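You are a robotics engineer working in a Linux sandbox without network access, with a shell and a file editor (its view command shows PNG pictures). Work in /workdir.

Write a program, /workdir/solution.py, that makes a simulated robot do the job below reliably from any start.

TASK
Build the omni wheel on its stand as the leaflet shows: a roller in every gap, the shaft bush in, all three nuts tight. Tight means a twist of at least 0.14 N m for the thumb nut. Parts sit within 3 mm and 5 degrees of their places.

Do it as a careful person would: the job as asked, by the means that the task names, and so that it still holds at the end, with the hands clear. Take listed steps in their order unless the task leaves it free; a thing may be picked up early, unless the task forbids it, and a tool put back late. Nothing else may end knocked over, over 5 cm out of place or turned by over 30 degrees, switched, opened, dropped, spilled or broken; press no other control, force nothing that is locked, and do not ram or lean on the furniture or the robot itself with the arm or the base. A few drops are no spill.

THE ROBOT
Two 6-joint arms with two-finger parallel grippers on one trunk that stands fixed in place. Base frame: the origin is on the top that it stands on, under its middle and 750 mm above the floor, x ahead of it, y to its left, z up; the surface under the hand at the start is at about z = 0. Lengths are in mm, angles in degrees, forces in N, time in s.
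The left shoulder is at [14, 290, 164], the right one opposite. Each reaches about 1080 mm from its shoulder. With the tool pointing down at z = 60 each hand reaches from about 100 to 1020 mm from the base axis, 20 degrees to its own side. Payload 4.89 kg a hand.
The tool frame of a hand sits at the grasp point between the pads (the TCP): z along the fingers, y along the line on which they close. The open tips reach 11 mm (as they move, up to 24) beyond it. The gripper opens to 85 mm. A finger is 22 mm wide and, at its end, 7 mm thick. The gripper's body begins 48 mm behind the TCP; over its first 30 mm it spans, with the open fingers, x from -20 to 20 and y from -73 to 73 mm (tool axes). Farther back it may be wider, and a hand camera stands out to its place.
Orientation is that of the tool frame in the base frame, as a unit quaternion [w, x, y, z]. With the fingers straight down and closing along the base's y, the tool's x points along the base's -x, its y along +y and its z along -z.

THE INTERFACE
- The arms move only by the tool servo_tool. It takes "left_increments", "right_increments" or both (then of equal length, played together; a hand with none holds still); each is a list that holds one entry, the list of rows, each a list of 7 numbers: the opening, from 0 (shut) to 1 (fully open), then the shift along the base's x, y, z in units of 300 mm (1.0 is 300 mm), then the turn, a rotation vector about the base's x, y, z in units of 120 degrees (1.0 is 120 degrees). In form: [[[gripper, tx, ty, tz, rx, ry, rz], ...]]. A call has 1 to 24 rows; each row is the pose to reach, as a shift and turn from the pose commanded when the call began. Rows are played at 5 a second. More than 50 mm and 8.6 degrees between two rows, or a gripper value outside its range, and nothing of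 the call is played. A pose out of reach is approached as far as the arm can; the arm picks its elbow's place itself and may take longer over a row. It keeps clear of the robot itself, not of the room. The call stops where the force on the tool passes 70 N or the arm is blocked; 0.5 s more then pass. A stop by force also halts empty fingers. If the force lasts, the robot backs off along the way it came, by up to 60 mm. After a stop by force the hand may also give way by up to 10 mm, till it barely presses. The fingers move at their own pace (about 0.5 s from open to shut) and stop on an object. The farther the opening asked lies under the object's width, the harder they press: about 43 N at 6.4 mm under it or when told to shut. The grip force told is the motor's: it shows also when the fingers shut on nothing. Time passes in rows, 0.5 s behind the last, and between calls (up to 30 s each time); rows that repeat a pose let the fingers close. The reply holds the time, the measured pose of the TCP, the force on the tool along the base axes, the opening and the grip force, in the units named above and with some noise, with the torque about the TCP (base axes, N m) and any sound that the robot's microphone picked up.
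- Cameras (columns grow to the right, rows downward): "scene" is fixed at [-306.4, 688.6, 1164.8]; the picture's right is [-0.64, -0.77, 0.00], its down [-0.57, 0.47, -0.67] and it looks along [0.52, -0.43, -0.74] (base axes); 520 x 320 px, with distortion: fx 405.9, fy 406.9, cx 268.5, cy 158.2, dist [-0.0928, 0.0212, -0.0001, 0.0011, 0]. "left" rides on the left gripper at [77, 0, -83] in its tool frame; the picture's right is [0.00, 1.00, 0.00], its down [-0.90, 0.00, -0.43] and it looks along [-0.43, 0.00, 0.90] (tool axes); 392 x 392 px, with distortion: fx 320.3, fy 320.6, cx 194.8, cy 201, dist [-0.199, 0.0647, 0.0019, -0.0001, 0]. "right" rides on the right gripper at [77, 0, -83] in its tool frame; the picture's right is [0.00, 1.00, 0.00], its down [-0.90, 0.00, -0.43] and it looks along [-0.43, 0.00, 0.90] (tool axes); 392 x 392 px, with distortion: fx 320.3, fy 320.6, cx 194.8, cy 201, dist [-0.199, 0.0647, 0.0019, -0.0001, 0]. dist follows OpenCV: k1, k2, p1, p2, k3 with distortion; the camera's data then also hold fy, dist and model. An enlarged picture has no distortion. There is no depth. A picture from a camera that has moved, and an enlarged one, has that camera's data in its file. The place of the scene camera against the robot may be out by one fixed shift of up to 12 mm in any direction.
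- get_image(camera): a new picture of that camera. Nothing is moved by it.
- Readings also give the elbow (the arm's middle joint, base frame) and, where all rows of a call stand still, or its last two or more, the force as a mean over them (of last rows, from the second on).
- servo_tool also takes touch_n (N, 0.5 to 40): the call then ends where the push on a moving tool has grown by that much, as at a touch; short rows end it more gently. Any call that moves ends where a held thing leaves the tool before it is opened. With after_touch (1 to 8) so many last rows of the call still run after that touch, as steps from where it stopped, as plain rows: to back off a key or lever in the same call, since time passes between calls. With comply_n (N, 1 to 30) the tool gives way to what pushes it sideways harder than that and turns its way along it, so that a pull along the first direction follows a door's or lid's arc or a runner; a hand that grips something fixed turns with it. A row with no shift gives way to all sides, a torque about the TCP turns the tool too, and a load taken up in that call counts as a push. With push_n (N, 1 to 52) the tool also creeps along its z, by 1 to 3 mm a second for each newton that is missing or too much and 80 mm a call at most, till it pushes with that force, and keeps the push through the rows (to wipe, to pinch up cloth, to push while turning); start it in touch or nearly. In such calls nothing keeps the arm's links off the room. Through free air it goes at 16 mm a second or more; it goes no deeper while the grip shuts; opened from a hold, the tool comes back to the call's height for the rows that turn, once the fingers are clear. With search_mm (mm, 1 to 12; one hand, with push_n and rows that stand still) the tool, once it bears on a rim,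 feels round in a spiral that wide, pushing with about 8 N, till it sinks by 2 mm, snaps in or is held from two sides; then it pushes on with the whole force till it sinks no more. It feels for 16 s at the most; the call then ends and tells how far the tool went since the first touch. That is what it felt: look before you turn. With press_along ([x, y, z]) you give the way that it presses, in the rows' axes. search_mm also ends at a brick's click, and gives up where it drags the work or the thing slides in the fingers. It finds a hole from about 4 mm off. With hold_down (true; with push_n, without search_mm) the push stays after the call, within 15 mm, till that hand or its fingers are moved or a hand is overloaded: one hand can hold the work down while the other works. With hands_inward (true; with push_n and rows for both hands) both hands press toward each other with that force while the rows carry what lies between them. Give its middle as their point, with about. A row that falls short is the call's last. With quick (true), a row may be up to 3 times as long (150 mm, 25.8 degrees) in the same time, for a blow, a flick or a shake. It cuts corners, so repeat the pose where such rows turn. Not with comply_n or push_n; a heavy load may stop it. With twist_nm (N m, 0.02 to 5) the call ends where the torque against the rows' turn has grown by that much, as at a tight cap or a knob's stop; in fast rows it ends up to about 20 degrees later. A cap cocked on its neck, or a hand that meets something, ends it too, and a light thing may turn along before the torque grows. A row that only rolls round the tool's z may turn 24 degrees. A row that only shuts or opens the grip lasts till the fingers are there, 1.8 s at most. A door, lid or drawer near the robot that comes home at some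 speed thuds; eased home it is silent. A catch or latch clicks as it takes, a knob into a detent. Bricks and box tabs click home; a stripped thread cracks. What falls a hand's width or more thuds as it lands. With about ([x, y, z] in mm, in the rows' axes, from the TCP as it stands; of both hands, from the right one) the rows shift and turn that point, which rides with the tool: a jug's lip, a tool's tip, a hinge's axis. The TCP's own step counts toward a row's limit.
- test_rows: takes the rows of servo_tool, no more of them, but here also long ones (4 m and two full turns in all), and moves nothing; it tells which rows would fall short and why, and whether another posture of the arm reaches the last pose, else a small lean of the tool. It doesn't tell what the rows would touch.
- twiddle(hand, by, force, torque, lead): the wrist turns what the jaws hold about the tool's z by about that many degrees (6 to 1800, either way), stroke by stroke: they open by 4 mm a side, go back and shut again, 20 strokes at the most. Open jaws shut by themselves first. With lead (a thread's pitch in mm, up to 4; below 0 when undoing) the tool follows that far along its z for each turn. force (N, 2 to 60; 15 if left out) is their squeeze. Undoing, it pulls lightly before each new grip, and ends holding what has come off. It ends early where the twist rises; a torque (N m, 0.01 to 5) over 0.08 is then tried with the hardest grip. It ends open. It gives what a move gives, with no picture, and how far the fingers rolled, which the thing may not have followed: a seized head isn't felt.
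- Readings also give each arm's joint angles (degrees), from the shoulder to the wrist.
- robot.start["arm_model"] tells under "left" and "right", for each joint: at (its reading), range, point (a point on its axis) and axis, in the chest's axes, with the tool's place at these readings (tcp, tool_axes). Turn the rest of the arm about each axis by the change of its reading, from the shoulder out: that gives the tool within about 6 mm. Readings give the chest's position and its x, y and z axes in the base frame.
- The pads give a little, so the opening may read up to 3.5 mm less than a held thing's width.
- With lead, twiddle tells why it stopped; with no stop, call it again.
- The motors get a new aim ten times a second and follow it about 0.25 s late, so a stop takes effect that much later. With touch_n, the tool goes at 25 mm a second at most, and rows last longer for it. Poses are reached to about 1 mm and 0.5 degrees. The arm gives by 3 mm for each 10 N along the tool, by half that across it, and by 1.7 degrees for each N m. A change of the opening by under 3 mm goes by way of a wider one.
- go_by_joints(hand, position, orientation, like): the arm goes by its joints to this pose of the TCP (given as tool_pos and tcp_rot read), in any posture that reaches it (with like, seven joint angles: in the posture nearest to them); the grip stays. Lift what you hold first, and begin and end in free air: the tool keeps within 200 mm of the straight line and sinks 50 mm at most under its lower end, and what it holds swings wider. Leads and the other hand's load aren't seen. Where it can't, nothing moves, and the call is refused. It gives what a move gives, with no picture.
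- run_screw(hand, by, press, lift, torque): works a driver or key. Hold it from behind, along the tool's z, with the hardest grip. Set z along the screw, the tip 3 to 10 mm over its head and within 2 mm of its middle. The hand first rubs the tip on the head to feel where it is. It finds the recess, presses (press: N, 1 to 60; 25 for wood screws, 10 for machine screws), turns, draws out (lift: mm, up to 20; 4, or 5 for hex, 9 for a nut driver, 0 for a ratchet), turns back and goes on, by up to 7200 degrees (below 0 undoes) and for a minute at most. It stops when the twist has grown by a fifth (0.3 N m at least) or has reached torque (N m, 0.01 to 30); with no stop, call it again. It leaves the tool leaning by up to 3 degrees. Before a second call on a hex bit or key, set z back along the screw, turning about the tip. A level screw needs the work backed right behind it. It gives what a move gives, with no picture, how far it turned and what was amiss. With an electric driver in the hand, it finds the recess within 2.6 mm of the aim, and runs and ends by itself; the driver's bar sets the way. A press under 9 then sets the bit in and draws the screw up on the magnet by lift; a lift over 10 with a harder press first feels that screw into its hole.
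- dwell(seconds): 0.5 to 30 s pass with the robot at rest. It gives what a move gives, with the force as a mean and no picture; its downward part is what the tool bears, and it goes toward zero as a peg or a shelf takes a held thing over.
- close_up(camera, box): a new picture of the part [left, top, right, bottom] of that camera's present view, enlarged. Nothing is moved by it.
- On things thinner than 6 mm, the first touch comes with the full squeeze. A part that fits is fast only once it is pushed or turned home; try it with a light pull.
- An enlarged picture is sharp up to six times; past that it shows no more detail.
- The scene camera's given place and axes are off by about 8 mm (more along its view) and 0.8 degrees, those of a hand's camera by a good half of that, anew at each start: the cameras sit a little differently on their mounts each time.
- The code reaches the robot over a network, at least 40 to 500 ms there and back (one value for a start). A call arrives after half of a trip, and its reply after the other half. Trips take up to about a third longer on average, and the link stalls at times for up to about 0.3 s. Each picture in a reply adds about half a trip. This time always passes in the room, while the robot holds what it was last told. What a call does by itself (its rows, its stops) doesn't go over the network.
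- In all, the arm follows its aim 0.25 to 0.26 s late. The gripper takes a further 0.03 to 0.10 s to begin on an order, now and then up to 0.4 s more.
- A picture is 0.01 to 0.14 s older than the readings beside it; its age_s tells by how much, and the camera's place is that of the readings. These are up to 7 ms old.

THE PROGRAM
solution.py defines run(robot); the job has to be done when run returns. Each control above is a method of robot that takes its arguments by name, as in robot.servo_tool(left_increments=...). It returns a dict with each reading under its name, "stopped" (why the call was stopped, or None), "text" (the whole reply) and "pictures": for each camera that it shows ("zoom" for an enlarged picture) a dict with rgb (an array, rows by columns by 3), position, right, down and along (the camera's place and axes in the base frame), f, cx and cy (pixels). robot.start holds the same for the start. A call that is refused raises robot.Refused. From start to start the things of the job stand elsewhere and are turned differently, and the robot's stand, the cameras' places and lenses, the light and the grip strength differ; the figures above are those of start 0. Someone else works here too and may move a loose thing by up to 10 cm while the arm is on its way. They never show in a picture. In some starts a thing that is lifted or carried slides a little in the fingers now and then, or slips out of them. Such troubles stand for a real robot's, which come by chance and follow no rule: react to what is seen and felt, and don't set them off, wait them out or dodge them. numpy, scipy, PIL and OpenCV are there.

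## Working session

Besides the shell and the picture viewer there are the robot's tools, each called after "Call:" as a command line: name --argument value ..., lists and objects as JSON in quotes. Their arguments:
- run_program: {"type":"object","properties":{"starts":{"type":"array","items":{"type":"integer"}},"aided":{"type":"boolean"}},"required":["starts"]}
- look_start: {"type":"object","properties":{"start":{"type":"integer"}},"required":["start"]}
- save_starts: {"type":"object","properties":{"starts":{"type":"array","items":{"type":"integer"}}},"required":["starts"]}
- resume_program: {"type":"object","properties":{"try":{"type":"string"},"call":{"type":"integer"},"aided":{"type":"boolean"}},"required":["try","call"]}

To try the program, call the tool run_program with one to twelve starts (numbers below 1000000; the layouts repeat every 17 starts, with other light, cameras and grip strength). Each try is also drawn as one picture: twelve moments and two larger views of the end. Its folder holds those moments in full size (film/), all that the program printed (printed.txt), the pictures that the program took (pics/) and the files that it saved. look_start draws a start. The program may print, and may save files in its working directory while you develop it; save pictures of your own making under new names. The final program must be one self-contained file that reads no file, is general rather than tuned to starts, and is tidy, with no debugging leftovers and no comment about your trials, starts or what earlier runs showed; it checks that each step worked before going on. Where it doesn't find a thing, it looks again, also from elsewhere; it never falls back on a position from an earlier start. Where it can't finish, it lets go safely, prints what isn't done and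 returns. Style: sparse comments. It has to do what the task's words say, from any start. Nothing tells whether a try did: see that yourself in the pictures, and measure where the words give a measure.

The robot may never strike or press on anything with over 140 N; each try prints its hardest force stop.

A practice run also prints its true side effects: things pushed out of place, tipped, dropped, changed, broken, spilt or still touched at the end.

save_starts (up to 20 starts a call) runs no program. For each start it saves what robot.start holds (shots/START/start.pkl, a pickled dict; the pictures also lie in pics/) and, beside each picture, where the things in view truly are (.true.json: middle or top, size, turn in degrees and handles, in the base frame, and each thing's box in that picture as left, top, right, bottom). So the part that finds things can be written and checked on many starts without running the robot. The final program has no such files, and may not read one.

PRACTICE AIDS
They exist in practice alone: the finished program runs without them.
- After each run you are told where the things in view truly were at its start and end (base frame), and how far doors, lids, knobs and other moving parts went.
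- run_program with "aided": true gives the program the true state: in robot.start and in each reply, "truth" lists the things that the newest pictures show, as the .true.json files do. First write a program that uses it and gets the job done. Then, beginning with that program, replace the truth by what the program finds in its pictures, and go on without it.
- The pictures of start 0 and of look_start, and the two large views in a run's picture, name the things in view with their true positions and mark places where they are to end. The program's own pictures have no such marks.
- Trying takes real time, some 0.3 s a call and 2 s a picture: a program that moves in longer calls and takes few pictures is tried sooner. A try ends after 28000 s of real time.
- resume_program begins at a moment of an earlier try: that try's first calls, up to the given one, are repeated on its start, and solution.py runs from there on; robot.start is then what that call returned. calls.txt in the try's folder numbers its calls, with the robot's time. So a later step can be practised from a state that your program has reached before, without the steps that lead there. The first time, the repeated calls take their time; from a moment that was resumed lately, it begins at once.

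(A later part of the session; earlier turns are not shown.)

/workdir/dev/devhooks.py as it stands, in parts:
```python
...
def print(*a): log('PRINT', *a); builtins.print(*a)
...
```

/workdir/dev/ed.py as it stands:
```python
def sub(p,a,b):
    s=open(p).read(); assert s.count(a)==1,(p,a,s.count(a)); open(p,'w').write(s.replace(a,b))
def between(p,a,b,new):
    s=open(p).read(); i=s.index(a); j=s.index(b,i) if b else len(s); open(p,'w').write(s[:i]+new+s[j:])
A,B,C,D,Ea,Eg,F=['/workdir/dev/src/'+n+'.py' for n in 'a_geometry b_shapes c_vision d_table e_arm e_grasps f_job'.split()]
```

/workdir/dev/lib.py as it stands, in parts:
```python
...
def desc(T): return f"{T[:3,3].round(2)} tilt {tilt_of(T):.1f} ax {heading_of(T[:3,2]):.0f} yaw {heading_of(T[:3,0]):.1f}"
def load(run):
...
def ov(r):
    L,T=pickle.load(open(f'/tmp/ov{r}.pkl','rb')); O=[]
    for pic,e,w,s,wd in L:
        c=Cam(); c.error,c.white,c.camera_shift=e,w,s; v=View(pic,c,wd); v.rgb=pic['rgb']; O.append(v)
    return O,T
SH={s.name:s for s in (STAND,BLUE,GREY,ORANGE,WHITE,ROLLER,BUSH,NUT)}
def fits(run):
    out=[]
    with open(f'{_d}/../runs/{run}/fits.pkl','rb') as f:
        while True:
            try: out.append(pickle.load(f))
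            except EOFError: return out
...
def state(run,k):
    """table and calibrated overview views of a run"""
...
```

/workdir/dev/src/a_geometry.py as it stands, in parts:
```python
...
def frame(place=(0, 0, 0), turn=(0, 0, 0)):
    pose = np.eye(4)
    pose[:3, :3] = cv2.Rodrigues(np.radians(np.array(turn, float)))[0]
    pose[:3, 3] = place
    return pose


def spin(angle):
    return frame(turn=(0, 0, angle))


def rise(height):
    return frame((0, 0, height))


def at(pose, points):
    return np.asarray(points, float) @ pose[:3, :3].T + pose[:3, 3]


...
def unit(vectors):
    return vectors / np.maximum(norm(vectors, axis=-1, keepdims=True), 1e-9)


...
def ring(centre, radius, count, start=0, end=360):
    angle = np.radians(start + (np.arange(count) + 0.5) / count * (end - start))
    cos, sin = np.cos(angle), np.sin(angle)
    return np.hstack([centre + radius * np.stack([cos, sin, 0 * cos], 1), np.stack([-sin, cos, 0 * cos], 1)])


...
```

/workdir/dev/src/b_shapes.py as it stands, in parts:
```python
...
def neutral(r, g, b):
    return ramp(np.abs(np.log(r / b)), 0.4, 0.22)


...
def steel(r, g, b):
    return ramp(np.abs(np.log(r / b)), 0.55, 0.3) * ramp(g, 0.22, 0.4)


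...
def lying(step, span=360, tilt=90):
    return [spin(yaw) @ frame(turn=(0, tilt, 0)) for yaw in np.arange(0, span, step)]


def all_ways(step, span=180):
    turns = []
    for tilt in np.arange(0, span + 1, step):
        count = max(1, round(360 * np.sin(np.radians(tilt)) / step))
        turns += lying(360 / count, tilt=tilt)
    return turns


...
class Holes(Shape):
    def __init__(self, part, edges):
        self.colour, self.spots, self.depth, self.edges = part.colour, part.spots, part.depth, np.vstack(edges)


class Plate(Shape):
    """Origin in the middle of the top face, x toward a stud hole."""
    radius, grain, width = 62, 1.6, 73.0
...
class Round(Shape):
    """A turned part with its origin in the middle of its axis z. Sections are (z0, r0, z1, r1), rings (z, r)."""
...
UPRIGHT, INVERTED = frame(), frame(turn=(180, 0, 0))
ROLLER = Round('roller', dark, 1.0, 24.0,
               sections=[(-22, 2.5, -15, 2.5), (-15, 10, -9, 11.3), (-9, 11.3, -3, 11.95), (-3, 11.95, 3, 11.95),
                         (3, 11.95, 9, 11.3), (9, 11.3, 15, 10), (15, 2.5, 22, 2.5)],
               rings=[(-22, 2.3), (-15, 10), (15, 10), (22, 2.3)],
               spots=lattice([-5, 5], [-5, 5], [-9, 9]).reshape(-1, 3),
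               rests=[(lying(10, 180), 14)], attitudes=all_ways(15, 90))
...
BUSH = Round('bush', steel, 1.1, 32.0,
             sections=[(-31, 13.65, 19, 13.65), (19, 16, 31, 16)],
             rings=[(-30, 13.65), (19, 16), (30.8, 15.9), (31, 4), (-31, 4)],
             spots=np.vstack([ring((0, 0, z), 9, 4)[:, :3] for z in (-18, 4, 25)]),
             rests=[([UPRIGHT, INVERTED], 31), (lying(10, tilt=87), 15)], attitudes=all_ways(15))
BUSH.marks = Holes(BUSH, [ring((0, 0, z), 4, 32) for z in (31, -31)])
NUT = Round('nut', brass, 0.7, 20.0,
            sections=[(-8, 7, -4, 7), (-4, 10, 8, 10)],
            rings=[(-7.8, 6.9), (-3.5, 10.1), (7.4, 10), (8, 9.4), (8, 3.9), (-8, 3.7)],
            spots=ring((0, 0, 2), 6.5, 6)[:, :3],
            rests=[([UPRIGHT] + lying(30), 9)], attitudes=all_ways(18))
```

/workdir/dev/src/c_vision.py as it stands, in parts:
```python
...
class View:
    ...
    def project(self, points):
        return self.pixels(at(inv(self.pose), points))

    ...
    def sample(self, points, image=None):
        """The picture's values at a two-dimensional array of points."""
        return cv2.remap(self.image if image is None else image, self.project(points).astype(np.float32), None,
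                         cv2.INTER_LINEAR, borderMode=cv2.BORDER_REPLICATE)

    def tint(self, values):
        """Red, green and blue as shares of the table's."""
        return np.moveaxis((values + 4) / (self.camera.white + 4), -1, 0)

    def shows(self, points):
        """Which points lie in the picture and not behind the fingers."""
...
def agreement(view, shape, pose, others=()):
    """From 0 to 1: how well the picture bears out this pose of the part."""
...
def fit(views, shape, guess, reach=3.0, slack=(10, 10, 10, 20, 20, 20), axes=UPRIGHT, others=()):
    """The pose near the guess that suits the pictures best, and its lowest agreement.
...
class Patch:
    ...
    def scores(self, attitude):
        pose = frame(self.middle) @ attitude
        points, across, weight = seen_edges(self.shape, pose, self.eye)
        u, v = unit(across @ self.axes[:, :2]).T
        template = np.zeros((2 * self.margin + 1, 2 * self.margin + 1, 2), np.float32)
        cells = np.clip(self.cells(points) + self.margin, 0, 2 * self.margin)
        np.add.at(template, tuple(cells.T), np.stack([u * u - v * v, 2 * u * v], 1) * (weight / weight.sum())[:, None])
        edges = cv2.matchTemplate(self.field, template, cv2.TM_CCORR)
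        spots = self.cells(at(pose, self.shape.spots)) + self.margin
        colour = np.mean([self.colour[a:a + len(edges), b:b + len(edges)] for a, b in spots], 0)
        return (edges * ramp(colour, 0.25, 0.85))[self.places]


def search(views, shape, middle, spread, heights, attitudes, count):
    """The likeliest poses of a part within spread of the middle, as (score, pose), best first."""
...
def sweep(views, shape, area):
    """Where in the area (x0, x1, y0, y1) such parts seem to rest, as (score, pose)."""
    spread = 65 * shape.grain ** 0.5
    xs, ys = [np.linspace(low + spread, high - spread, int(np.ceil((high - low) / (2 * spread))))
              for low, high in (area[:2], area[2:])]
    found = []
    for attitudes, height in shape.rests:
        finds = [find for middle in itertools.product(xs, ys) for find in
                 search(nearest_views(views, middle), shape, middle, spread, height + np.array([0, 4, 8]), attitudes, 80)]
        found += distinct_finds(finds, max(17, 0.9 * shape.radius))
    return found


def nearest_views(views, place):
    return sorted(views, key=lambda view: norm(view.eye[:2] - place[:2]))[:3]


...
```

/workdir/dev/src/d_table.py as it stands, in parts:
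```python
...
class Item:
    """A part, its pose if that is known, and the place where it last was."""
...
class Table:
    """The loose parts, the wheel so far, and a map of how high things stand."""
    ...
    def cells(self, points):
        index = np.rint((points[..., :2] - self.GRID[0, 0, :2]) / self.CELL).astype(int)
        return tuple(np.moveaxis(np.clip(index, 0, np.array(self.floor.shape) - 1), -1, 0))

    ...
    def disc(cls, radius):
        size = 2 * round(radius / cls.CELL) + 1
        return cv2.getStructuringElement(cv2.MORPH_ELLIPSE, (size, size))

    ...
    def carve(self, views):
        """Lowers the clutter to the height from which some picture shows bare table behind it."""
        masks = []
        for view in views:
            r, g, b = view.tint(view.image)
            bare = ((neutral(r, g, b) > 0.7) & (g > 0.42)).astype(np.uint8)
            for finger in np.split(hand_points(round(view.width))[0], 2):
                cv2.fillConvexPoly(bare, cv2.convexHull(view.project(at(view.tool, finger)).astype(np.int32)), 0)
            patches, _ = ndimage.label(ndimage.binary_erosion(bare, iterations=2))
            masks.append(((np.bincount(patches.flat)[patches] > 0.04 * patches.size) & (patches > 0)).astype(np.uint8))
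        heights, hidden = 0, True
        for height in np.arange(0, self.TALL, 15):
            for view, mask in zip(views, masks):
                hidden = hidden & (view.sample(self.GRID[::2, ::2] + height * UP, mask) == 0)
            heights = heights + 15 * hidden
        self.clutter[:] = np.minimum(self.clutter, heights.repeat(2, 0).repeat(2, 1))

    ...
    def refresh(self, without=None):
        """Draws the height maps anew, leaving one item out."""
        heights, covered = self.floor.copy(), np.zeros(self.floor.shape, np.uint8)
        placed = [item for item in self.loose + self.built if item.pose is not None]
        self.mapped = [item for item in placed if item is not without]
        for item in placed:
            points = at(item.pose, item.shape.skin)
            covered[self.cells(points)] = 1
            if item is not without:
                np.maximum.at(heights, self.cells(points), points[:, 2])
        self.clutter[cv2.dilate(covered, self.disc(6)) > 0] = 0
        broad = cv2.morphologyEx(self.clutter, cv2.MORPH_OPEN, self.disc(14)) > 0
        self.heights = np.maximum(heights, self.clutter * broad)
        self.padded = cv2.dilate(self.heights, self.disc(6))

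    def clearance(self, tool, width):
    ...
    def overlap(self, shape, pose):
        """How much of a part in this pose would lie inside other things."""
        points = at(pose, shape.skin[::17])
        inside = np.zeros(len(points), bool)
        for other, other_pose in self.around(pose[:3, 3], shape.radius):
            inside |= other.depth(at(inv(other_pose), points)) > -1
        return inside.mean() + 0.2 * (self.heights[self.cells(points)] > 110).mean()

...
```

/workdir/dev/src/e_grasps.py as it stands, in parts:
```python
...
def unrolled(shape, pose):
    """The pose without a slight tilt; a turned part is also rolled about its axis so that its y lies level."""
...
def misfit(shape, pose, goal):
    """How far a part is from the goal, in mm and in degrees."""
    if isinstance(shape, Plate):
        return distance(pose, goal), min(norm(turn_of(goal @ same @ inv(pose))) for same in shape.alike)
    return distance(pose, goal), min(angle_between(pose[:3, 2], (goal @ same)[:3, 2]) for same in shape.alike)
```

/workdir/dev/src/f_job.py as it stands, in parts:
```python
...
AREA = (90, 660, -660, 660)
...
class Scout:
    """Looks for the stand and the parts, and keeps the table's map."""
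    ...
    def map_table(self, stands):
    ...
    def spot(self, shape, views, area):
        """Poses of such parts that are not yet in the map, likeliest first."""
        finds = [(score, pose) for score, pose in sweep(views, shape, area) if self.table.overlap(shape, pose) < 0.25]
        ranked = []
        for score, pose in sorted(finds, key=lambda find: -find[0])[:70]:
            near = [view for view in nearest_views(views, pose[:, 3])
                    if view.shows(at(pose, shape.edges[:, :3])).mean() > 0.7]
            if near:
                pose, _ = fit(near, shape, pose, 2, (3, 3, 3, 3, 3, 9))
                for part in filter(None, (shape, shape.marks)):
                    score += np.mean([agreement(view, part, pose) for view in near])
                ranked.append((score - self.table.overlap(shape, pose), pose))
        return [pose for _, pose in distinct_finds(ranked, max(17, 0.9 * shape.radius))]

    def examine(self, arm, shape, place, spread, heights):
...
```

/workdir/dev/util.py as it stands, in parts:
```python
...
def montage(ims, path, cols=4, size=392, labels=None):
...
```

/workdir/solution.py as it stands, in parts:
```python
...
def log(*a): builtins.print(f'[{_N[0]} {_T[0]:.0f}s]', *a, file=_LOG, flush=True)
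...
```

```bash
cd /workdir/dev; cat > t10.py <<'EOF'
from lib import *
V=load('016_start2'); F=fits('016_start2')
f=[f for f in F if 862 in f[2]][-1]; vs=[V[n] for n in f[2]]
def mk(zb,zc,rc):
    return Round('nut', brass, 0.7, 20.0, sections=[(-7.5, 7, zb-0.5, 7), (zb-0.5, 10, 7.5, 10)],
            rings=[(zc, rc), (zb, 10.1), (6.9, 10), (7.5, 9.4), (7.5, 3.9), (-7.5, 3.7)], spots=ring((0, 0, 2), 6.5, 6)[:, :3], rests=[], attitudes=[])
for zb in (-4.5,-4,-3.5,-3,-2.5,-2):
    print(zb,[round(np.mean([agreement(v,N,fit(vs,N,f[4],1.5)[0]) for v in vs]),2) for zc,rc in ((-7.5,6.5),(-7.3,6.9),(-7,7),(-7.5,7),(-7.3,6.5)) for N in [mk(zb,zc,rc)]])
EOF
python3 t10.py; cat t9.py; ls /tmp/ov*; cat util.py | head -30
```

```text
-4.5 [np.float64(0.79), np.float64(0.78), np.float64(0.78), np.float64(0.78), np.float64(0.79)]
-4 [np.float64(0.82), np.float64(0.82), np.float64(0.82), np.float64(0.82), np.float64(0.81)]
-3.5 [np.float64(0.84), np.float64(0.84), np.float64(0.84), np.float64(0.84), np.float64(0.84)]
-3 [np.float64(0.84), np.float64(0.84), np.float64(0.84), np.float64(0.84), np.float64(0.83)]
-2.5 [np.float64(0.83), np.float64(0.83), np.float64(0.82), np.float64(0.82), np.float64(0.82)]
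-2 [np.float64(0.79), np.float64(0.78), np.float64(0.77), np.float64(0.78), np.float64(0.78)]
from lib import *
ims=[]
for r in ('010_start2',1,5,14,15):
    if isinstance(r,str): _,V,O,st=state(r,1); T=st['stand']
    else: O,T=ov(r)
    t=Table(); s=Scout([],t); s.views=O; t0=time.time(); s.map_table([T]); t1=time.time()
    print(r,round(t1-t0),desc(t.loose[-1].pose))
    t.refresh(); ims.append(cv2.applyColorMap((np.sqrt(t.heights/300)*255).astype('u1'),cv2.COLORMAP_JET)[100:420,60:660,::-1])
Image.fromarray(ims[0]).save('/tmp/p.png')
/tmp/ov1.pkl
/tmp/ov14.pkl
/tmp/ov15.pkl
/tmp/ov5.pkl
import numpy as np, cv2
from PIL import Image
def montage(ims, path, cols=4, size=392, labels=None):
    rows=(len(ims)+cols-1)//cols
    W=np.zeros((rows*size,cols*size,3),np.uint8)
    for i,im in enumerate(ims):
        if im.ndim==2: im=np.dstack([im]*3)
        im=cv2.resize(np.ascontiguousarray(im),(size,size),interpolation=cv2.INTER_CUBIC if size>im.shape[0] else cv2.INTER_AREA)
        if labels is not None: cv2.putText(im,str(labels[i]),(3,14),0,.45,(0,255,0),1)
        W[(i//cols)*size:(i//cols+1)*size,(i%cols)*size:(i%cols+1)*size]=im
    Image.fromarray(W).save(path)
```

```bash
cd /workdir/dev; python3 - <<'EOF'
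from lib import *
ims=[cv2.imread(f'../shots/{k}/pics/000_scene.png')[...,::-1][0:230,60:460] for k in range(0,16)]
M=np.vstack([np.hstack(ims[i:i+4]) for i in range(0,16,4)])
cv2.imwrite('/tmp/s.png',M[...,::-1])
EOF
```

```text
(no output)
```

View /tmp/s.png

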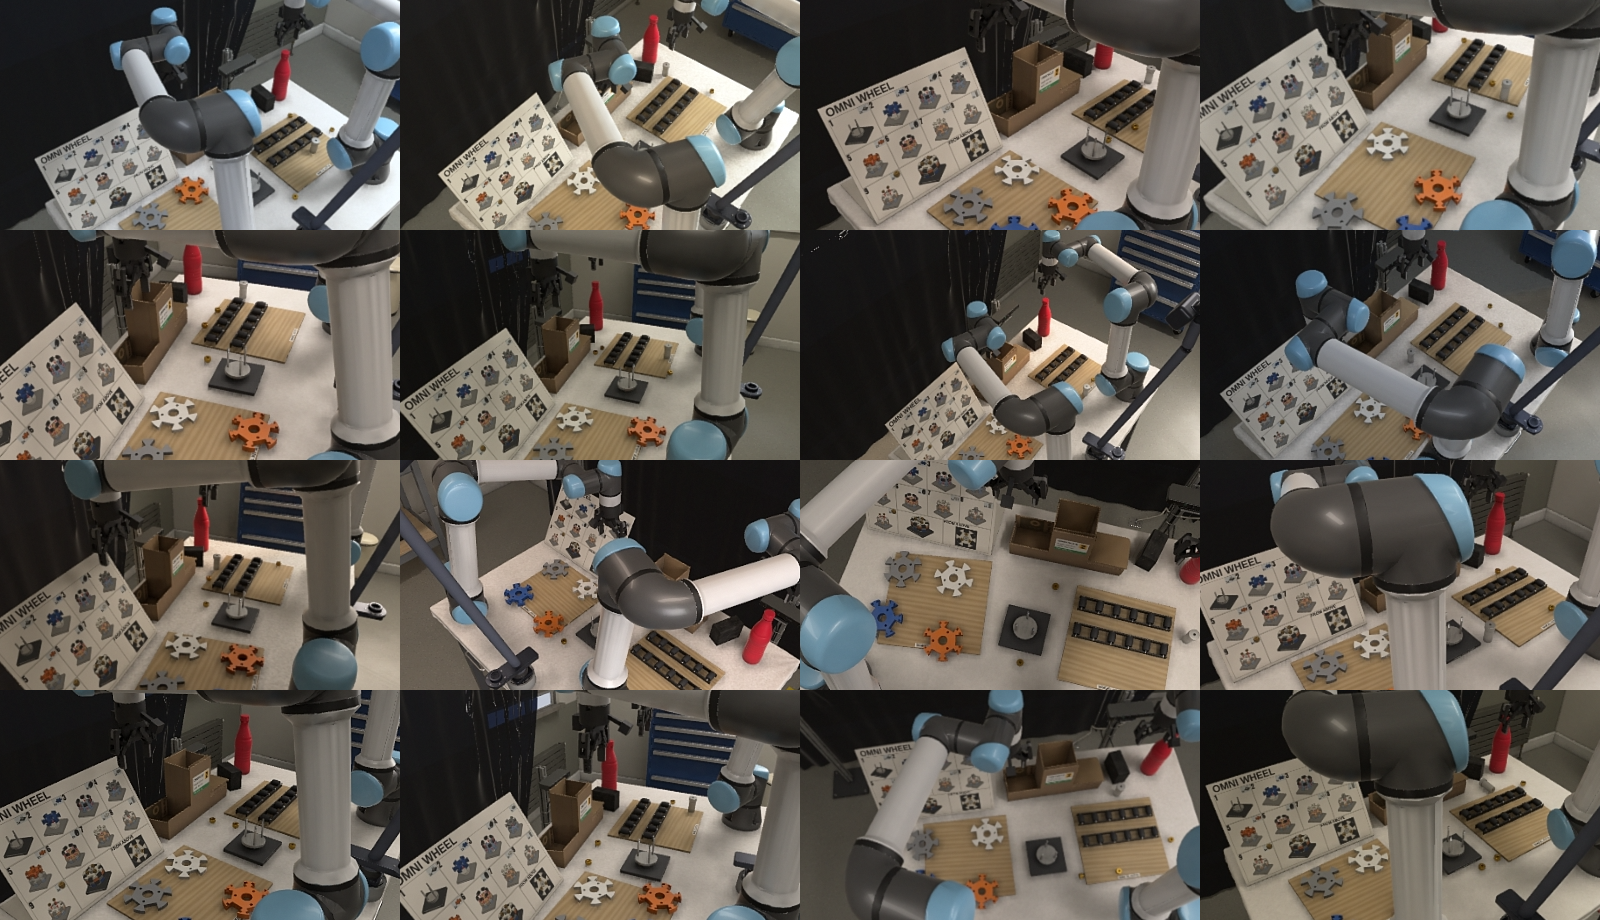

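```bash
cd /workdir/dev; python3 - <<'EOF'
from ed import *
between(B,"NUT = Round(",None,'''NUT = Round('nut', brass, 0.7, 20.0,
            sections=[(-7.5, 7, -3.5, 7), (-3.5, 10, 7.5, 10)],
            rings=[(-7.3, 6.9), (-3.1, 10.1), (6.9, 10), (7.5, 9.4), (7.5, 3.9), (-7.5, 3.7)],
            spots=ring((0, 0, 2), 6.5, 6)[:, :3],
            rests=[([UPRIGHT] + lying(30), 8)], attitudes=all_ways(18))


''')
sub(D,"bare = ((neutral(r, g, b) > 0.7) & (g > 0.42)).astype(np.uint8)","""printed = cv2.morphologyEx(g, cv2.MORPH_BLACKHAT, np.ones((7, 7))) > 0.07 * g
            bare = ((neutral(r, g, b) > 0.7) & (g > 0.42) & ~printed).astype(np.uint8)""")
EOF
cat > t9.py <<'EOF'
from lib import *
ims=[];TB={}
TRUE={'010_start2':(442,-437),1:(521,-484),5:(234,-276),14:(540,-362),15:(547,-385)}
for r in TRUE:
    if isinstance(r,str): _,V,O,st=state(r,1); T=st['stand']
    else: O,T=ov(r)
    t=Table(); s=Scout([],t); s.views=O; t0=time.time(); s.map_table([T]); t1=time.time()
    print(r,round(t1-t0),desc(t.loose[-1].pose))
    t.refresh(); ims.append(cv2.applyColorMap((np.sqrt(t.heights/300)*255).astype('u1'),cv2.COLORMAP_JET)[100:440,40:700,::-1])
    t.loose.pop(); TB[r]=(t.floor,t.clutter,[(i.shape.name,i.pose) for i in t.loose+t.built])
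pickle.dump(TB,open('/tmp/tb.pkl','wb'))
ims.append(cv2.resize(np.hstack([O[3].rgb,O[4].rgb]),(660,340)))
Image.fromarray(np.vstack([np.hstack(ims[i:i+2]) for i in (0,2,4)])).save('/tmp/p.png')
EOF
python3 t9.py
```

```text
010_start2 55 [ 359.18 -333.88   19.44] tilt 91.9 ax 176 yaw 2.3
1 38 [ 569.05 -475.38   23.9 ] tilt 89.4 ax 98 yaw 101.8
5 38 [ 578.83 -220.49   18.25] tilt 90.5 ax -88 yaw 96.8
14 40 [ 539.65 -361.71   31.47] tilt 0.5 ax 75 yaw 0.1
15 41 [ 496.11 -454.16   23.24] tilt 88.9 ax -92 yaw -90.2
```

View /tmp/p.png

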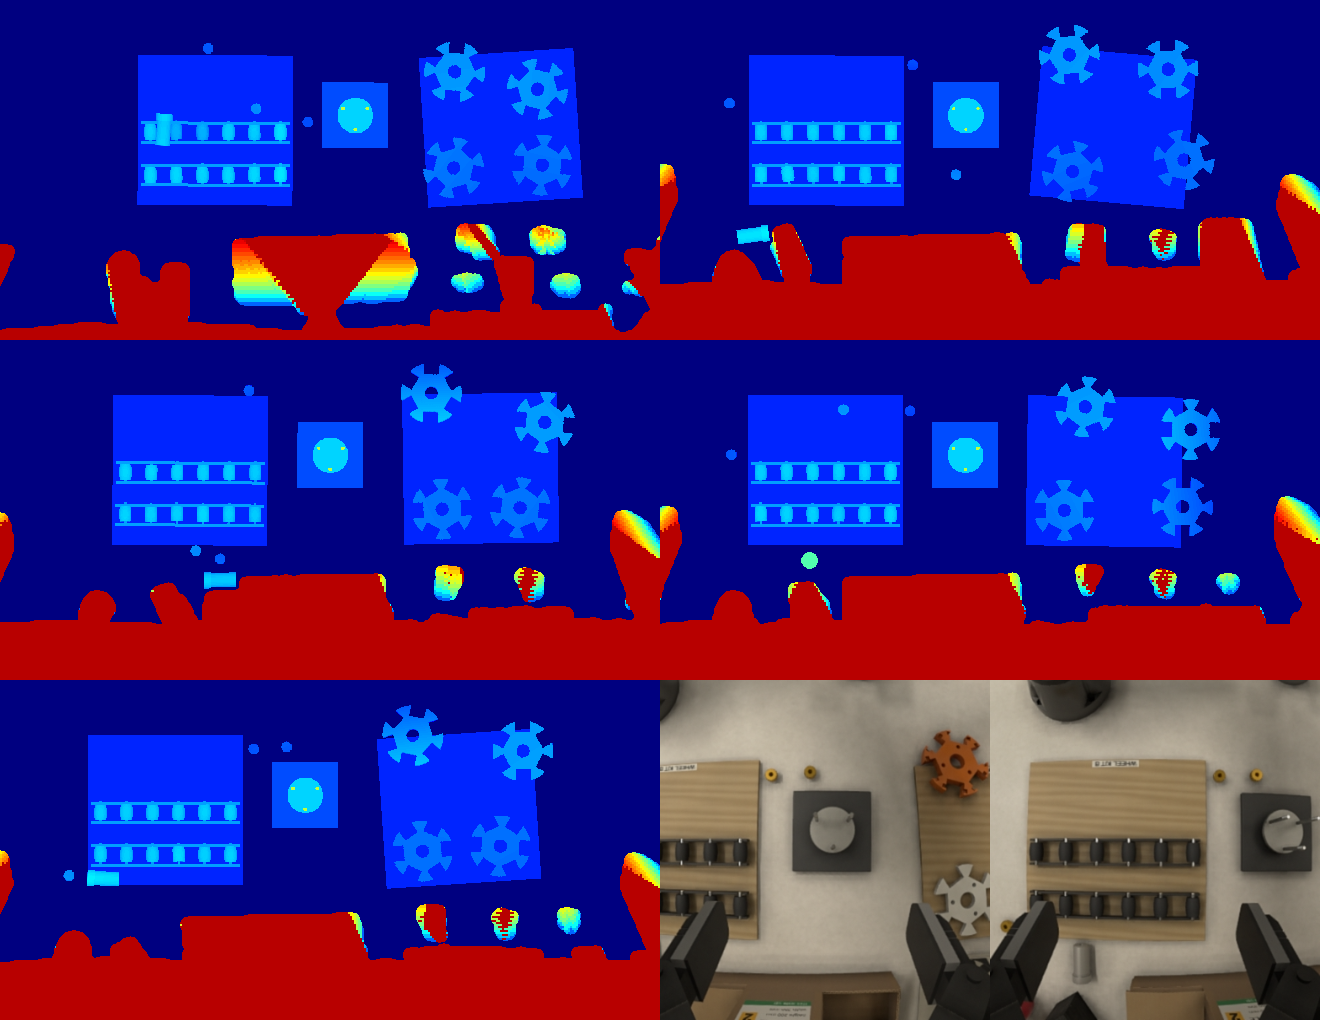

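```bash
cd /workdir/dev; cat > t11.py <<'EOF'
from lib import *
TB=pickle.load(open('/tmp/tb.pkl','rb'))
TRUE={'010_start2':(442,-437),1:(521,-484),5:(234,-276),14:(540,-362),15:(547,-385)}
ims=[];lab=[]
for r in TRUE:
    if isinstance(r,str): _,V,O,st=state(r,1); T=st['stand']
    else: O,T=ov(r)
    t=Table(); t.floor,t.clutter,L=TB[r]; t.loose=[Item(SH[n],p) for n,p in L]; t.refresh()
    finds=sweep(O,BUSH,AREA[:2]+(AREA[2],T[1,3]+130)); print(r,len(finds))
    for up in (1,0):
        c=[f for f in finds if (abs(f[1][2,2])>.5)==up and t.overlap(BUSH,f[1])<.25]; out=[]
        for rank,(s,p) in enumerate(c[:30]):
            near=[v for v in nearest_views(O,p[:,3]) if v.shows(at(p,BUSH.edges[:,:3])).mean()>.7]
            if not near: continue
            p,_=fit(near,BUSH,p,2,(3,3,3,3,3,9)); a=[agreement(v,BUSH,p) for v in near]; m=[agreement(v,BUSH.marks,p) for v in near]
            out.append((s+np.mean(a)+np.mean(m)-t.overlap(BUSH,p),rank,s,a,m,p,near))
        out.sort(key=lambda o:-o[0])
        for k,o in enumerate(out):
            tr=norm(o[5][:2,3]-TRUE[r])<10
            if k<3 or tr: print('  ','UP' if up else 'ly',k,'*' if tr else ' ',f'{o[0]:.2f} r{o[1]} {o[2]:.2f}',np.array(o[3]),np.array(o[4]),o[5][:3,3].round(),f'{t.overlap(BUSH,o[5]):.2f}')
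            if tr and up==(r!=15):
                for v in o[6]:
                    u=v.project(o[5][:3,3]).astype(int); ims.append(np.pad(v.rgb,((40,40),(40,40),(0,0)))[u[1]:u[1]+80,u[0]:u[0]+80]); lab.append(r)
montage(ims,'/tmp/s.png',6,200,lab)
EOF
python3 t11.py
```

```text
010_start2 251
   UP 0 * 1.24 r1 0.35 [0.45 0.46 0.35] [0.41 0.6  0.39] [ 440. -437.   34.] 0.00
   UP 1   0.95 r13 0.24 [0.44 0.44 0.41] [0.52 0.11 0.26] [ 453. -335.   32.] 0.01
   UP 2   0.93 r6 0.29 [0.45 0.41] [0.1 0.4] [ 365. -280.   30.] 0.05
   ly 0   1.38 r6 0.32 [0.48 0.38 0.45] [0.68 0.45 0.76] [ 329. -103.   18.] 0.00
   ly 1   1.29 r7 0.31 [0.41 0.48 0.44] [0.53 0.89 0.2 ] [ 414. -105.    9.] 0.00
   ly 2   1.28 r4 0.34 [0.51 0.31] [0.97 0.48] [603. -47.  24.] 0.20
1 230
   UP 0 * 1.37 r5 0.28 [0.45] [0.64] [ 525. -485.   37.] 0.00
   UP 1   0.96 r7 0.26 [0.49] [0.21] [ 442. -433.   39.] 0.01
   UP 2   0.87 r2 0.32 [0.54] [0.13] [ 443. -469.   38.] 0.13
   ly 0   1.74 r27 0.26 [0.48] [0.99] [ 569. -475.   24.] 0.00
   ly 1   1.27 r5 0.32 [0.52 0.37] [0.91 0.09] [ 228. -452.   17.] 0.00
   ly 2   1.19 r12 0.30 [0.47 0.34] [0.95 0.03] [ 285. -452.   17.] 0.00
5 218
   UP 0   1.07 r3 0.32 [0.5  0.29] [0.36 0.43] [ 367. -381.   33.] 0.05
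   UP 1   0.98 r4 0.31 [0.4  0.47] [0.08 0.42] [ 368. -331.   32.] 0.01
   UP 2   0.91 r16 0.22 [0.29 0.37] [0.31 0.59] [ 544. -219.   30.] 0.09
   ly 0   1.46 r0 0.36 [0.59 0.57] [0.98 0.06] [ 579. -220.   18.] 0.00
   ly 1   1.24 r1 0.35 [0.43 0.35] [0.92 0.08] [ 227. -406.   17.] 0.00
   ly 2   1.22 r3 0.35 [0.45 0.29] [0.95 0.06] [ 495. -153.   16.] 0.00
14 217
   UP 0 * 1.52 r2 0.33 [0.56 0.46] [0.65 0.71] [ 540. -362.   31.] 0.00
   UP 1   1.00 r1 0.36 [0.45 0.38] [0.12 0.36] [ 367. -433.   30.] 0.02
   UP 2   0.97 r7 0.29 [0.52 0.43 0.37] [0.05 0.44 0.32] [ 366. -224.   33.] 0.03
   ly 0   1.50 r10 0.30 [0.33] [0.87] [ 494. -454.   22.] 0.00
   ly 1   1.18 r22 0.27 [0.33 0.32] [0.31 0.87] [ 551. -374.   14.] 0.00
   ly 2   1.16 r11 0.30 [0.5  0.33] [0.88 0.03] [ 329. -454.   23.] 0.00
15 223
   UP 0   1.10 r12 0.23 [0.37 0.46] [0.43 0.5 ] [ 367. -331.   37.] 0.02
   UP 1   1.09 r3 0.31 [0.53 0.45] [0.17 0.44] [ 367. -433.   30.] 0.01
   UP 2   1.00 r6 0.28 [0.42 0.32] [0.43 0.37] [ 367. -378.   32.] 0.05
   ly 0   1.70 r15 0.28 [0.53] [0.89] [ 496. -454.   23.] 0.00
   ly 1   1.47 r2 0.34 [0.47 0.46] [0.71 0.67] [ 361. -434.   20.] 0.02
   ly 2   1.26 r3 0.34 [0.5  0.37] [0.92 0.05] [ 228. -455.   15.] 0.00
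   ly 3 * 1.21 r0 0.45 [0.59 0.7 ] [0.06 0.17] [ 547. -385.   16.] 0.00
```

View /tmp/s.png

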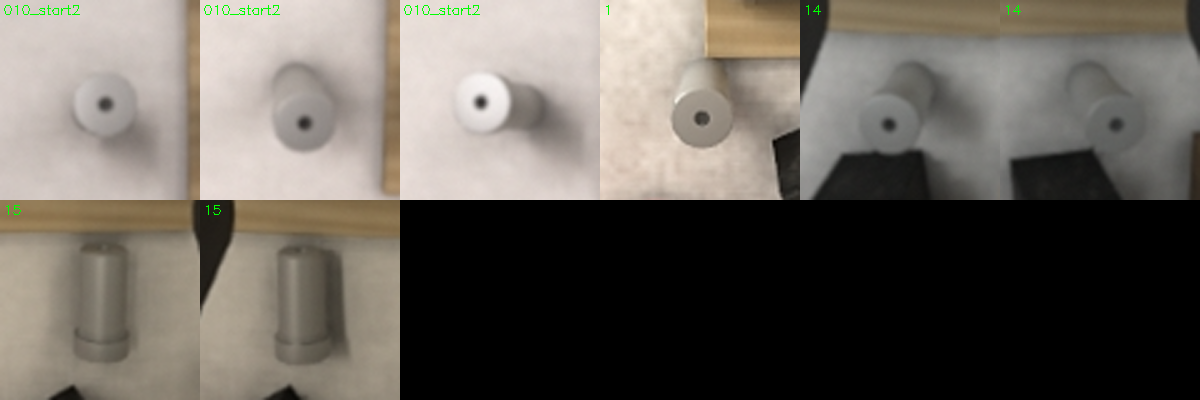

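```bash
cd /workdir/dev; cat > t12.py <<'EOF'
from lib import *
O,T=ov(5); p=frame((234,-276,39)); ims=[]
for v in nearest_views(O,p[:,3]):
    u=v.project(p[:3,3]).astype(int); ims.append(np.pad(v.rgb,((40,40),(40,40),(0,0)))[u[1]:u[1]+80,u[0]:u[0]+80])
    r,g,b=v.tint(v.sample(at(p,BUSH.spots)[None])); print(np.log(r/b),g,steel(r,g,b).mean())
q,s=fit(nearest_views(O,p[:,3]),BUSH,p); print(desc(q),s,[agreement(v,BUSH.marks,q) for v in nearest_views(O,p[:,3])])
print([(round(s,2),p[:3,3]) for s,p in search(nearest_views(O,p[:,3]),BUSH,p[:3,3],30,31+np.array([0,4,8]),[UPRIGHT],3)])
montage(ims,'/tmp/s.png',3,300)
EOF
python3 t12.py
```

```text
[[ 0.31 -0.02 -0.03  0.32  0.07 -0.03 -0.03  0.02 -0.03 -0.03 -0.03 -0.03]] [[0.47 0.9  0.99 0.53 0.67 0.9  0.86 0.9  0.9  0.87 0.95 1.  ]] 0.9905723
[[ 0.29  0.04  0.02  0.15  0.01 -0.02 -0.    0.14 -0.02 -0.02 -0.02 -0.02]] [[0.52 0.73 0.77 0.62 0.88 0.93 0.82 0.63 0.98 0.96 0.9  0.93]] 1.0
[[ 0.3   0.1   0.18  0.33  0.26  0.08 -0.04  0.23 -0.03 -0.04 -0.04 -0.04]] [[0.43 0.56 0.5  0.48 0.48 0.6  1.24 0.51 1.15 1.18 0.91 1.27]] 0.98900676
[ 234.28 -276.14   37.04] tilt 1.3 ax -97 yaw -1.2 0.4357553302341368 [np.float64(0.59373462383804), np.float64(0.5664228871471083), np.float64(0.541457964361945)]
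[(np.float32(0.34), array([ 234.8, -277.4,   39. ])), (np.float32(0.17), array([ 249.1, -248.8,   39. ])), (np.float32(0.13), array([ 212.8, -252.1,   39. ]))]
```

View /tmp/s.png

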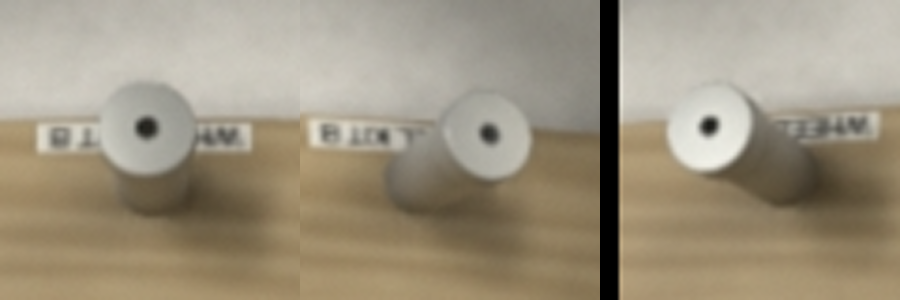

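```bash
cd /workdir/dev; python3 - <<'EOF'
from ed import *
sub(B,"rests=[([UPRIGHT, INVERTED], 31), (lying(10, tilt=87), 15)], attitudes=all_ways(15))","rests=[([rise(-30), rise(-30) @ INVERTED], 61), (lying(10, tilt=87), 15)], attitudes=all_ways(15))")
sub(B,"""self.edges = part.colour, part.spots, part.depth, np.vstack(edges)
""","""self.edges = part.colour, part.spots, part.depth, np.vstack(edges)

    def outline(self, eye):
        return self.edges if abs(unit(eye)[2]) > 0.65 else self.edges[:0]
""")
sub(C,"spots = self.cells(at(pose, self.shape.spots)) + self.margin","spots = np.clip(self.cells(at(pose, self.shape.spots)) + self.margin, 0, 2 * self.margin)")
sub(C,'''    """Where in the area (x0, x1, y0, y1) such parts seem to rest, as (score, pose)."""''','''    """Where in the area (x0, x1, y0, y1) such parts seem to rest, as (score, pose), best first."""''')
sub(C,"""0.9 * shape.radius))
    return found""","""0.9 * shape.radius))
    return sorted(found, key=lambda entry: -entry[0])""")
sub(F,"for score, pose in sorted(finds, key=lambda find: -find[0])[:70]:","for score, pose in finds[:50]:")
sub(F,"""                for part in filter(None, (shape, shape.marks)):
                    score += np.mean([agreement(view, part, pose) for view in near])
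""","""                for part in filter(None, (shape, shape.marks)):
                    score += max(0.15, np.mean([agreement(view, part, pose) for view in near]))
""")
sub(D,"""printed = cv2.morphologyEx(g, cv2.MORPH_BLACKHAT, np.ones((7, 7))) > 0.07 * g
            bare = ((neutral(r, g, b) > 0.7) & (g > 0.42) & ~printed).astype(np.uint8)""","bare = ((neutral(r, g, b) > 0.7) & (g > 0.42)).astype(np.uint8)")
sub(D,"""        self.padded = cv2.dilate(self.heights, self.disc(6))
""","""        # The pale leaflet shows only by its drawings, so narrow gaps in the clutter are closed.
        joined = cv2.morphologyEx(self.clutter * broad, cv2.MORPH_CLOSE, np.ones((1, 61)))
        self.padded = cv2.dilate(np.maximum(self.heights, joined), self.disc(6))
""")
EOF
sed -i 's/t.heights\/300/t.padded\/300/' t9.py; python3 t9.py; sed -i 's/np.mean(m)-/max(.15,np.mean(m))-/; s/k<3 or tr/k<2 or tr/' t11.py; python3 t11.py
```

```text
010_start2 54 [ 440.42 -439.32   36.48] tilt 2.0 ax 126 yaw -0.0
1 42 [ 521.34 -484.16   36.91] tilt 0.2 ax -75 yaw 0.0
5 41 [ 234.1  -276.45   36.96] tilt 1.0 ax -98 yaw -0.1
14 38 [ 539.75 -361.71   31.26] tilt 0.5 ax 67 yaw 0.0
15 37 [ 546.89 -385.08   15.68] tilt 87.7 ax -0 yaw -0.3
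010_start2 254
   UP 0 * 1.18 r3 0.36 [0.35 0.51 0.37] [0.39 0.6  0.26] [ 440. -439.   36.] 0.00
   UP 1   0.98 r14 0.25 [0.43 0.43 0.41] [0.55 0.11 0.29] [ 453. -336.   33.] 0.01
   ly 0   0.90 r6 0.32 [0.48 0.38 0.45] [0. 0. 0.] [ 329. -103.   18.] 0.00
   ly 1   0.90 r7 0.31 [0.41 0.48 0.44] [0. 0. 0.] [ 414. -105.    9.] 0.00
1 235
   UP 0 * 1.52 r5 0.28 [0.51] [0.72] [ 521. -484.   37.] 0.00
   UP 1   1.01 r1 0.32 [0.56] [0.26] [ 446. -469.   38.] 0.13
   ly 0   0.94 r8 0.31 [0.48] [0.] [ 489. -464.   23.] 0.00
   ly 1   0.94 r0 0.37 [0.56] [0.] [ 444. -470.   15.] 0.14
5 219
   UP 0 * 1.32 r9 0.27 [0.52 0.41 0.55] [0.6  0.54 0.56] [ 234. -276.   37.] 0.00
   UP 1   1.05 r4 0.32 [0.47 0.3 ] [0.36 0.43] [ 367. -380.   33.] 0.05
   ly 0   0.98 r0 0.36 [0.59 0.57] [0. 0.] [ 579. -220.   18.] 0.11
   ly 1   0.92 r6 0.34 [0.48 0.43] [0. 0.] [ 443. -385.   22.] 0.02
14 219
   UP 0 * 1.55 r2 0.35 [0.56 0.46] [0.65 0.72] [ 540. -362.   31.] 0.00
   UP 1   1.00 r1 0.36 [0.46 0.39] [0.11 0.33] [ 367. -433.   29.] 0.00
   ly 0   0.91 r6 0.31 [0.48 0.43] [0. 0.] [ 362. -382.   22.] 0.01
   ly 1   0.88 r8 0.30 [0.53 0.41 0.38] [0. 0. 0.] [ 330. -208.   18.] 0.01
15 220
   UP 0   1.06 r14 0.24 [0.47] [0.39] [ 446. -324.   36.] 0.06
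   UP 1   0.99 r7 0.28 [0.43 0.47] [0.08 0.48] [ 366. -328.   32.] 0.03
   ly 0 * 1.25 r0 0.45 [0.59 0.7 ] [0. 0.] [ 547. -385.   16.] 0.00
   ly 1   0.97 r15 0.28 [0.53] [0.] [ 496. -454.   23.] 0.00
```

View /tmp/p.png

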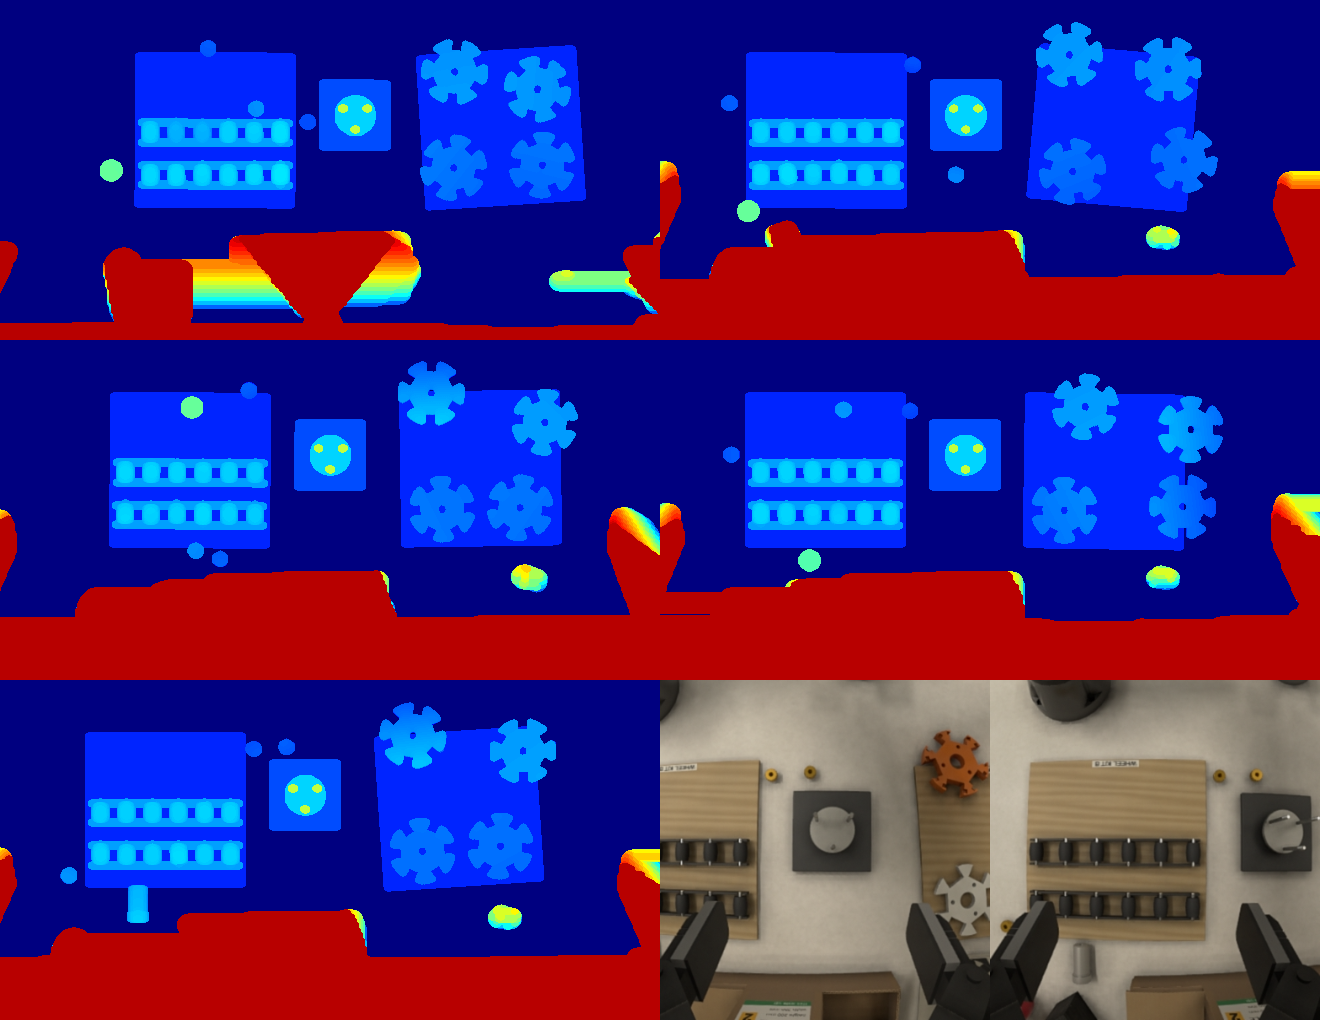

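```bash
cd /workdir/dev; cat ../shots/*/pics/*.true.json | grep -o '"name": "[^"]*"' | sort | uniq -c; python3 - <<'EOF'
from lib import *
V=load('012_start2'); F=fits('012_start2')
for f in F:
    if f[0]=='check_seated' and 'carrier' in f[1]:
        top=f[4]; S=SH[f[1]]; vs=[V[n] for n in f[2]]; oth=[(SH[s],p) for s,p in f[6]]+[(S,top)]
        for k in range(6):
            seat=unrolled(ROLLER,top@spin(S.first_gap+60*k)@frame((50,0,-3),(90,0,0)))
            p,_=fit(vs,ROLLER,seat,2,(5,5,5,2,2,2),others=oth); print('empty',f[1],np.round([agreement(v,ROLLER,p,oth) for v in vs],2),np.round(misfit(ROLLER,p,seat),1))
    elif f[0]=='check_seated':
        vs=[V[n] for n in f[2]]; oth=[(SH[s],p) for s,p in f[6]]; print(f[1],np.round([agreement(v,SH[f[1]],f[4],oth) for v in vs],2),np.round(misfit(SH[f[1]],f[4],f[3]),1))
EOF
```

```text
     99 "name": "carrier cover"
     99 "name": "roller carrier"
    609 "name": "rubber roller"
      9 "name": "shaft bush"
roller [0.89 0.76] [1.2 1.8]
roller [0.78 0.78] [1.  0.6]
roller [0.73 0.65] [1.5 0.3]
roller [0.84 0.77] [0.5 0.6]
white cover [0.84 0.83] [0.3 0.4]
bush [0.7  0.78] [0.8 0.3]
```

```bash
cd /workdir/dev; python3 - <<'EOF'
from lib import *
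for r in ('010_start2','011_start2'):
  V=load(r); F=fits(r)
  for f in F:
    if f[0]=='check_seated' and 'carrier' in f[1]:
        top=f[4]; S=SH[f[1]]; vs=[V[n] for n in f[2]]; oth=[(SH[s],p) for s,p in f[6]]+[(S,top)]
        for k in range(6):
            seat=unrolled(ROLLER,top@spin(S.first_gap+60*k)@frame((50,0,-3),(90,0,0)))
            p,_=fit(vs,ROLLER,seat,2,(5,5,5,2,2,2),others=oth); print('empty',f[1],np.round([agreement(v,ROLLER,p,oth) for v in vs],2),np.round(misfit(ROLLER,p,seat),1))
    elif f[0]=='check_seated':
        vs=[V[n] for n in f[2]]; oth=[(SH[s],p) for s,p in f[6]]; print(f[1],np.round([agreement(v,SH[f[1]],f[4],oth) for v in vs],2),np.round(misfit(SH[f[1]],f[4],f[3]),1))
EOF
```

```text
empty blue carrier [0.18 0.33] [1.7 0.9]
empty blue carrier [0.32 0.47] [1.9 0.5]
empty blue carrier [0.33 0.42] [3.5 0.9]
empty blue carrier [0.25 0.38] [2.6 0.6]
empty blue carrier [0.24 0.54] [1.9 0.6]
empty blue carrier [0.28 0.46] [4.6 0.6]
roller [0.71 0.74] [1.5 1. ]
roller [0.78 0.73] [0.8 0.2]
roller [0.79 0.64] [0.9 0.5]
roller [0.76 0.51] [1.4 3.1]
roller [0.89 0.73] [0.7 3.6]
roller [0.71 0.68] [1.  3.7]
grey cover [0.79 0.79] [0.7 0.5]
empty orange carrier [0.32 0.29] [1.9 0.5]
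empty orange carrier [0.42 0.5 ] [3.  0.8]
empty orange carrier [0.44 0.44] [2.9 2.5]
empty orange carrier [0.34 0.4 ] [1.4 1.9]
empty orange carrier [0.24 0.82] [4.2 0.6]
empty orange carrier [0.18 0.53] [4.5 1.8]
roller [0.81 0.77] [0.8 0.2]
roller [0.88 0.77] [0.9 1.5]Traceback (most recent call last):
  File "<stdin>", line 3, in <module>
  File "/workdir/dev/lib.py", line 17, in load
    with open(f'{_d}/../runs/{run}/views.pkl','rb') as f:
         ~~~~^^^^^^^^^^^^^^^^^^^^^^^^^^^^^^^^^^^^^^
FileNotFoundError: [Errno 2] No such file or directory: '/workdir/dev/../runs/011_start2/views.pkl'
```

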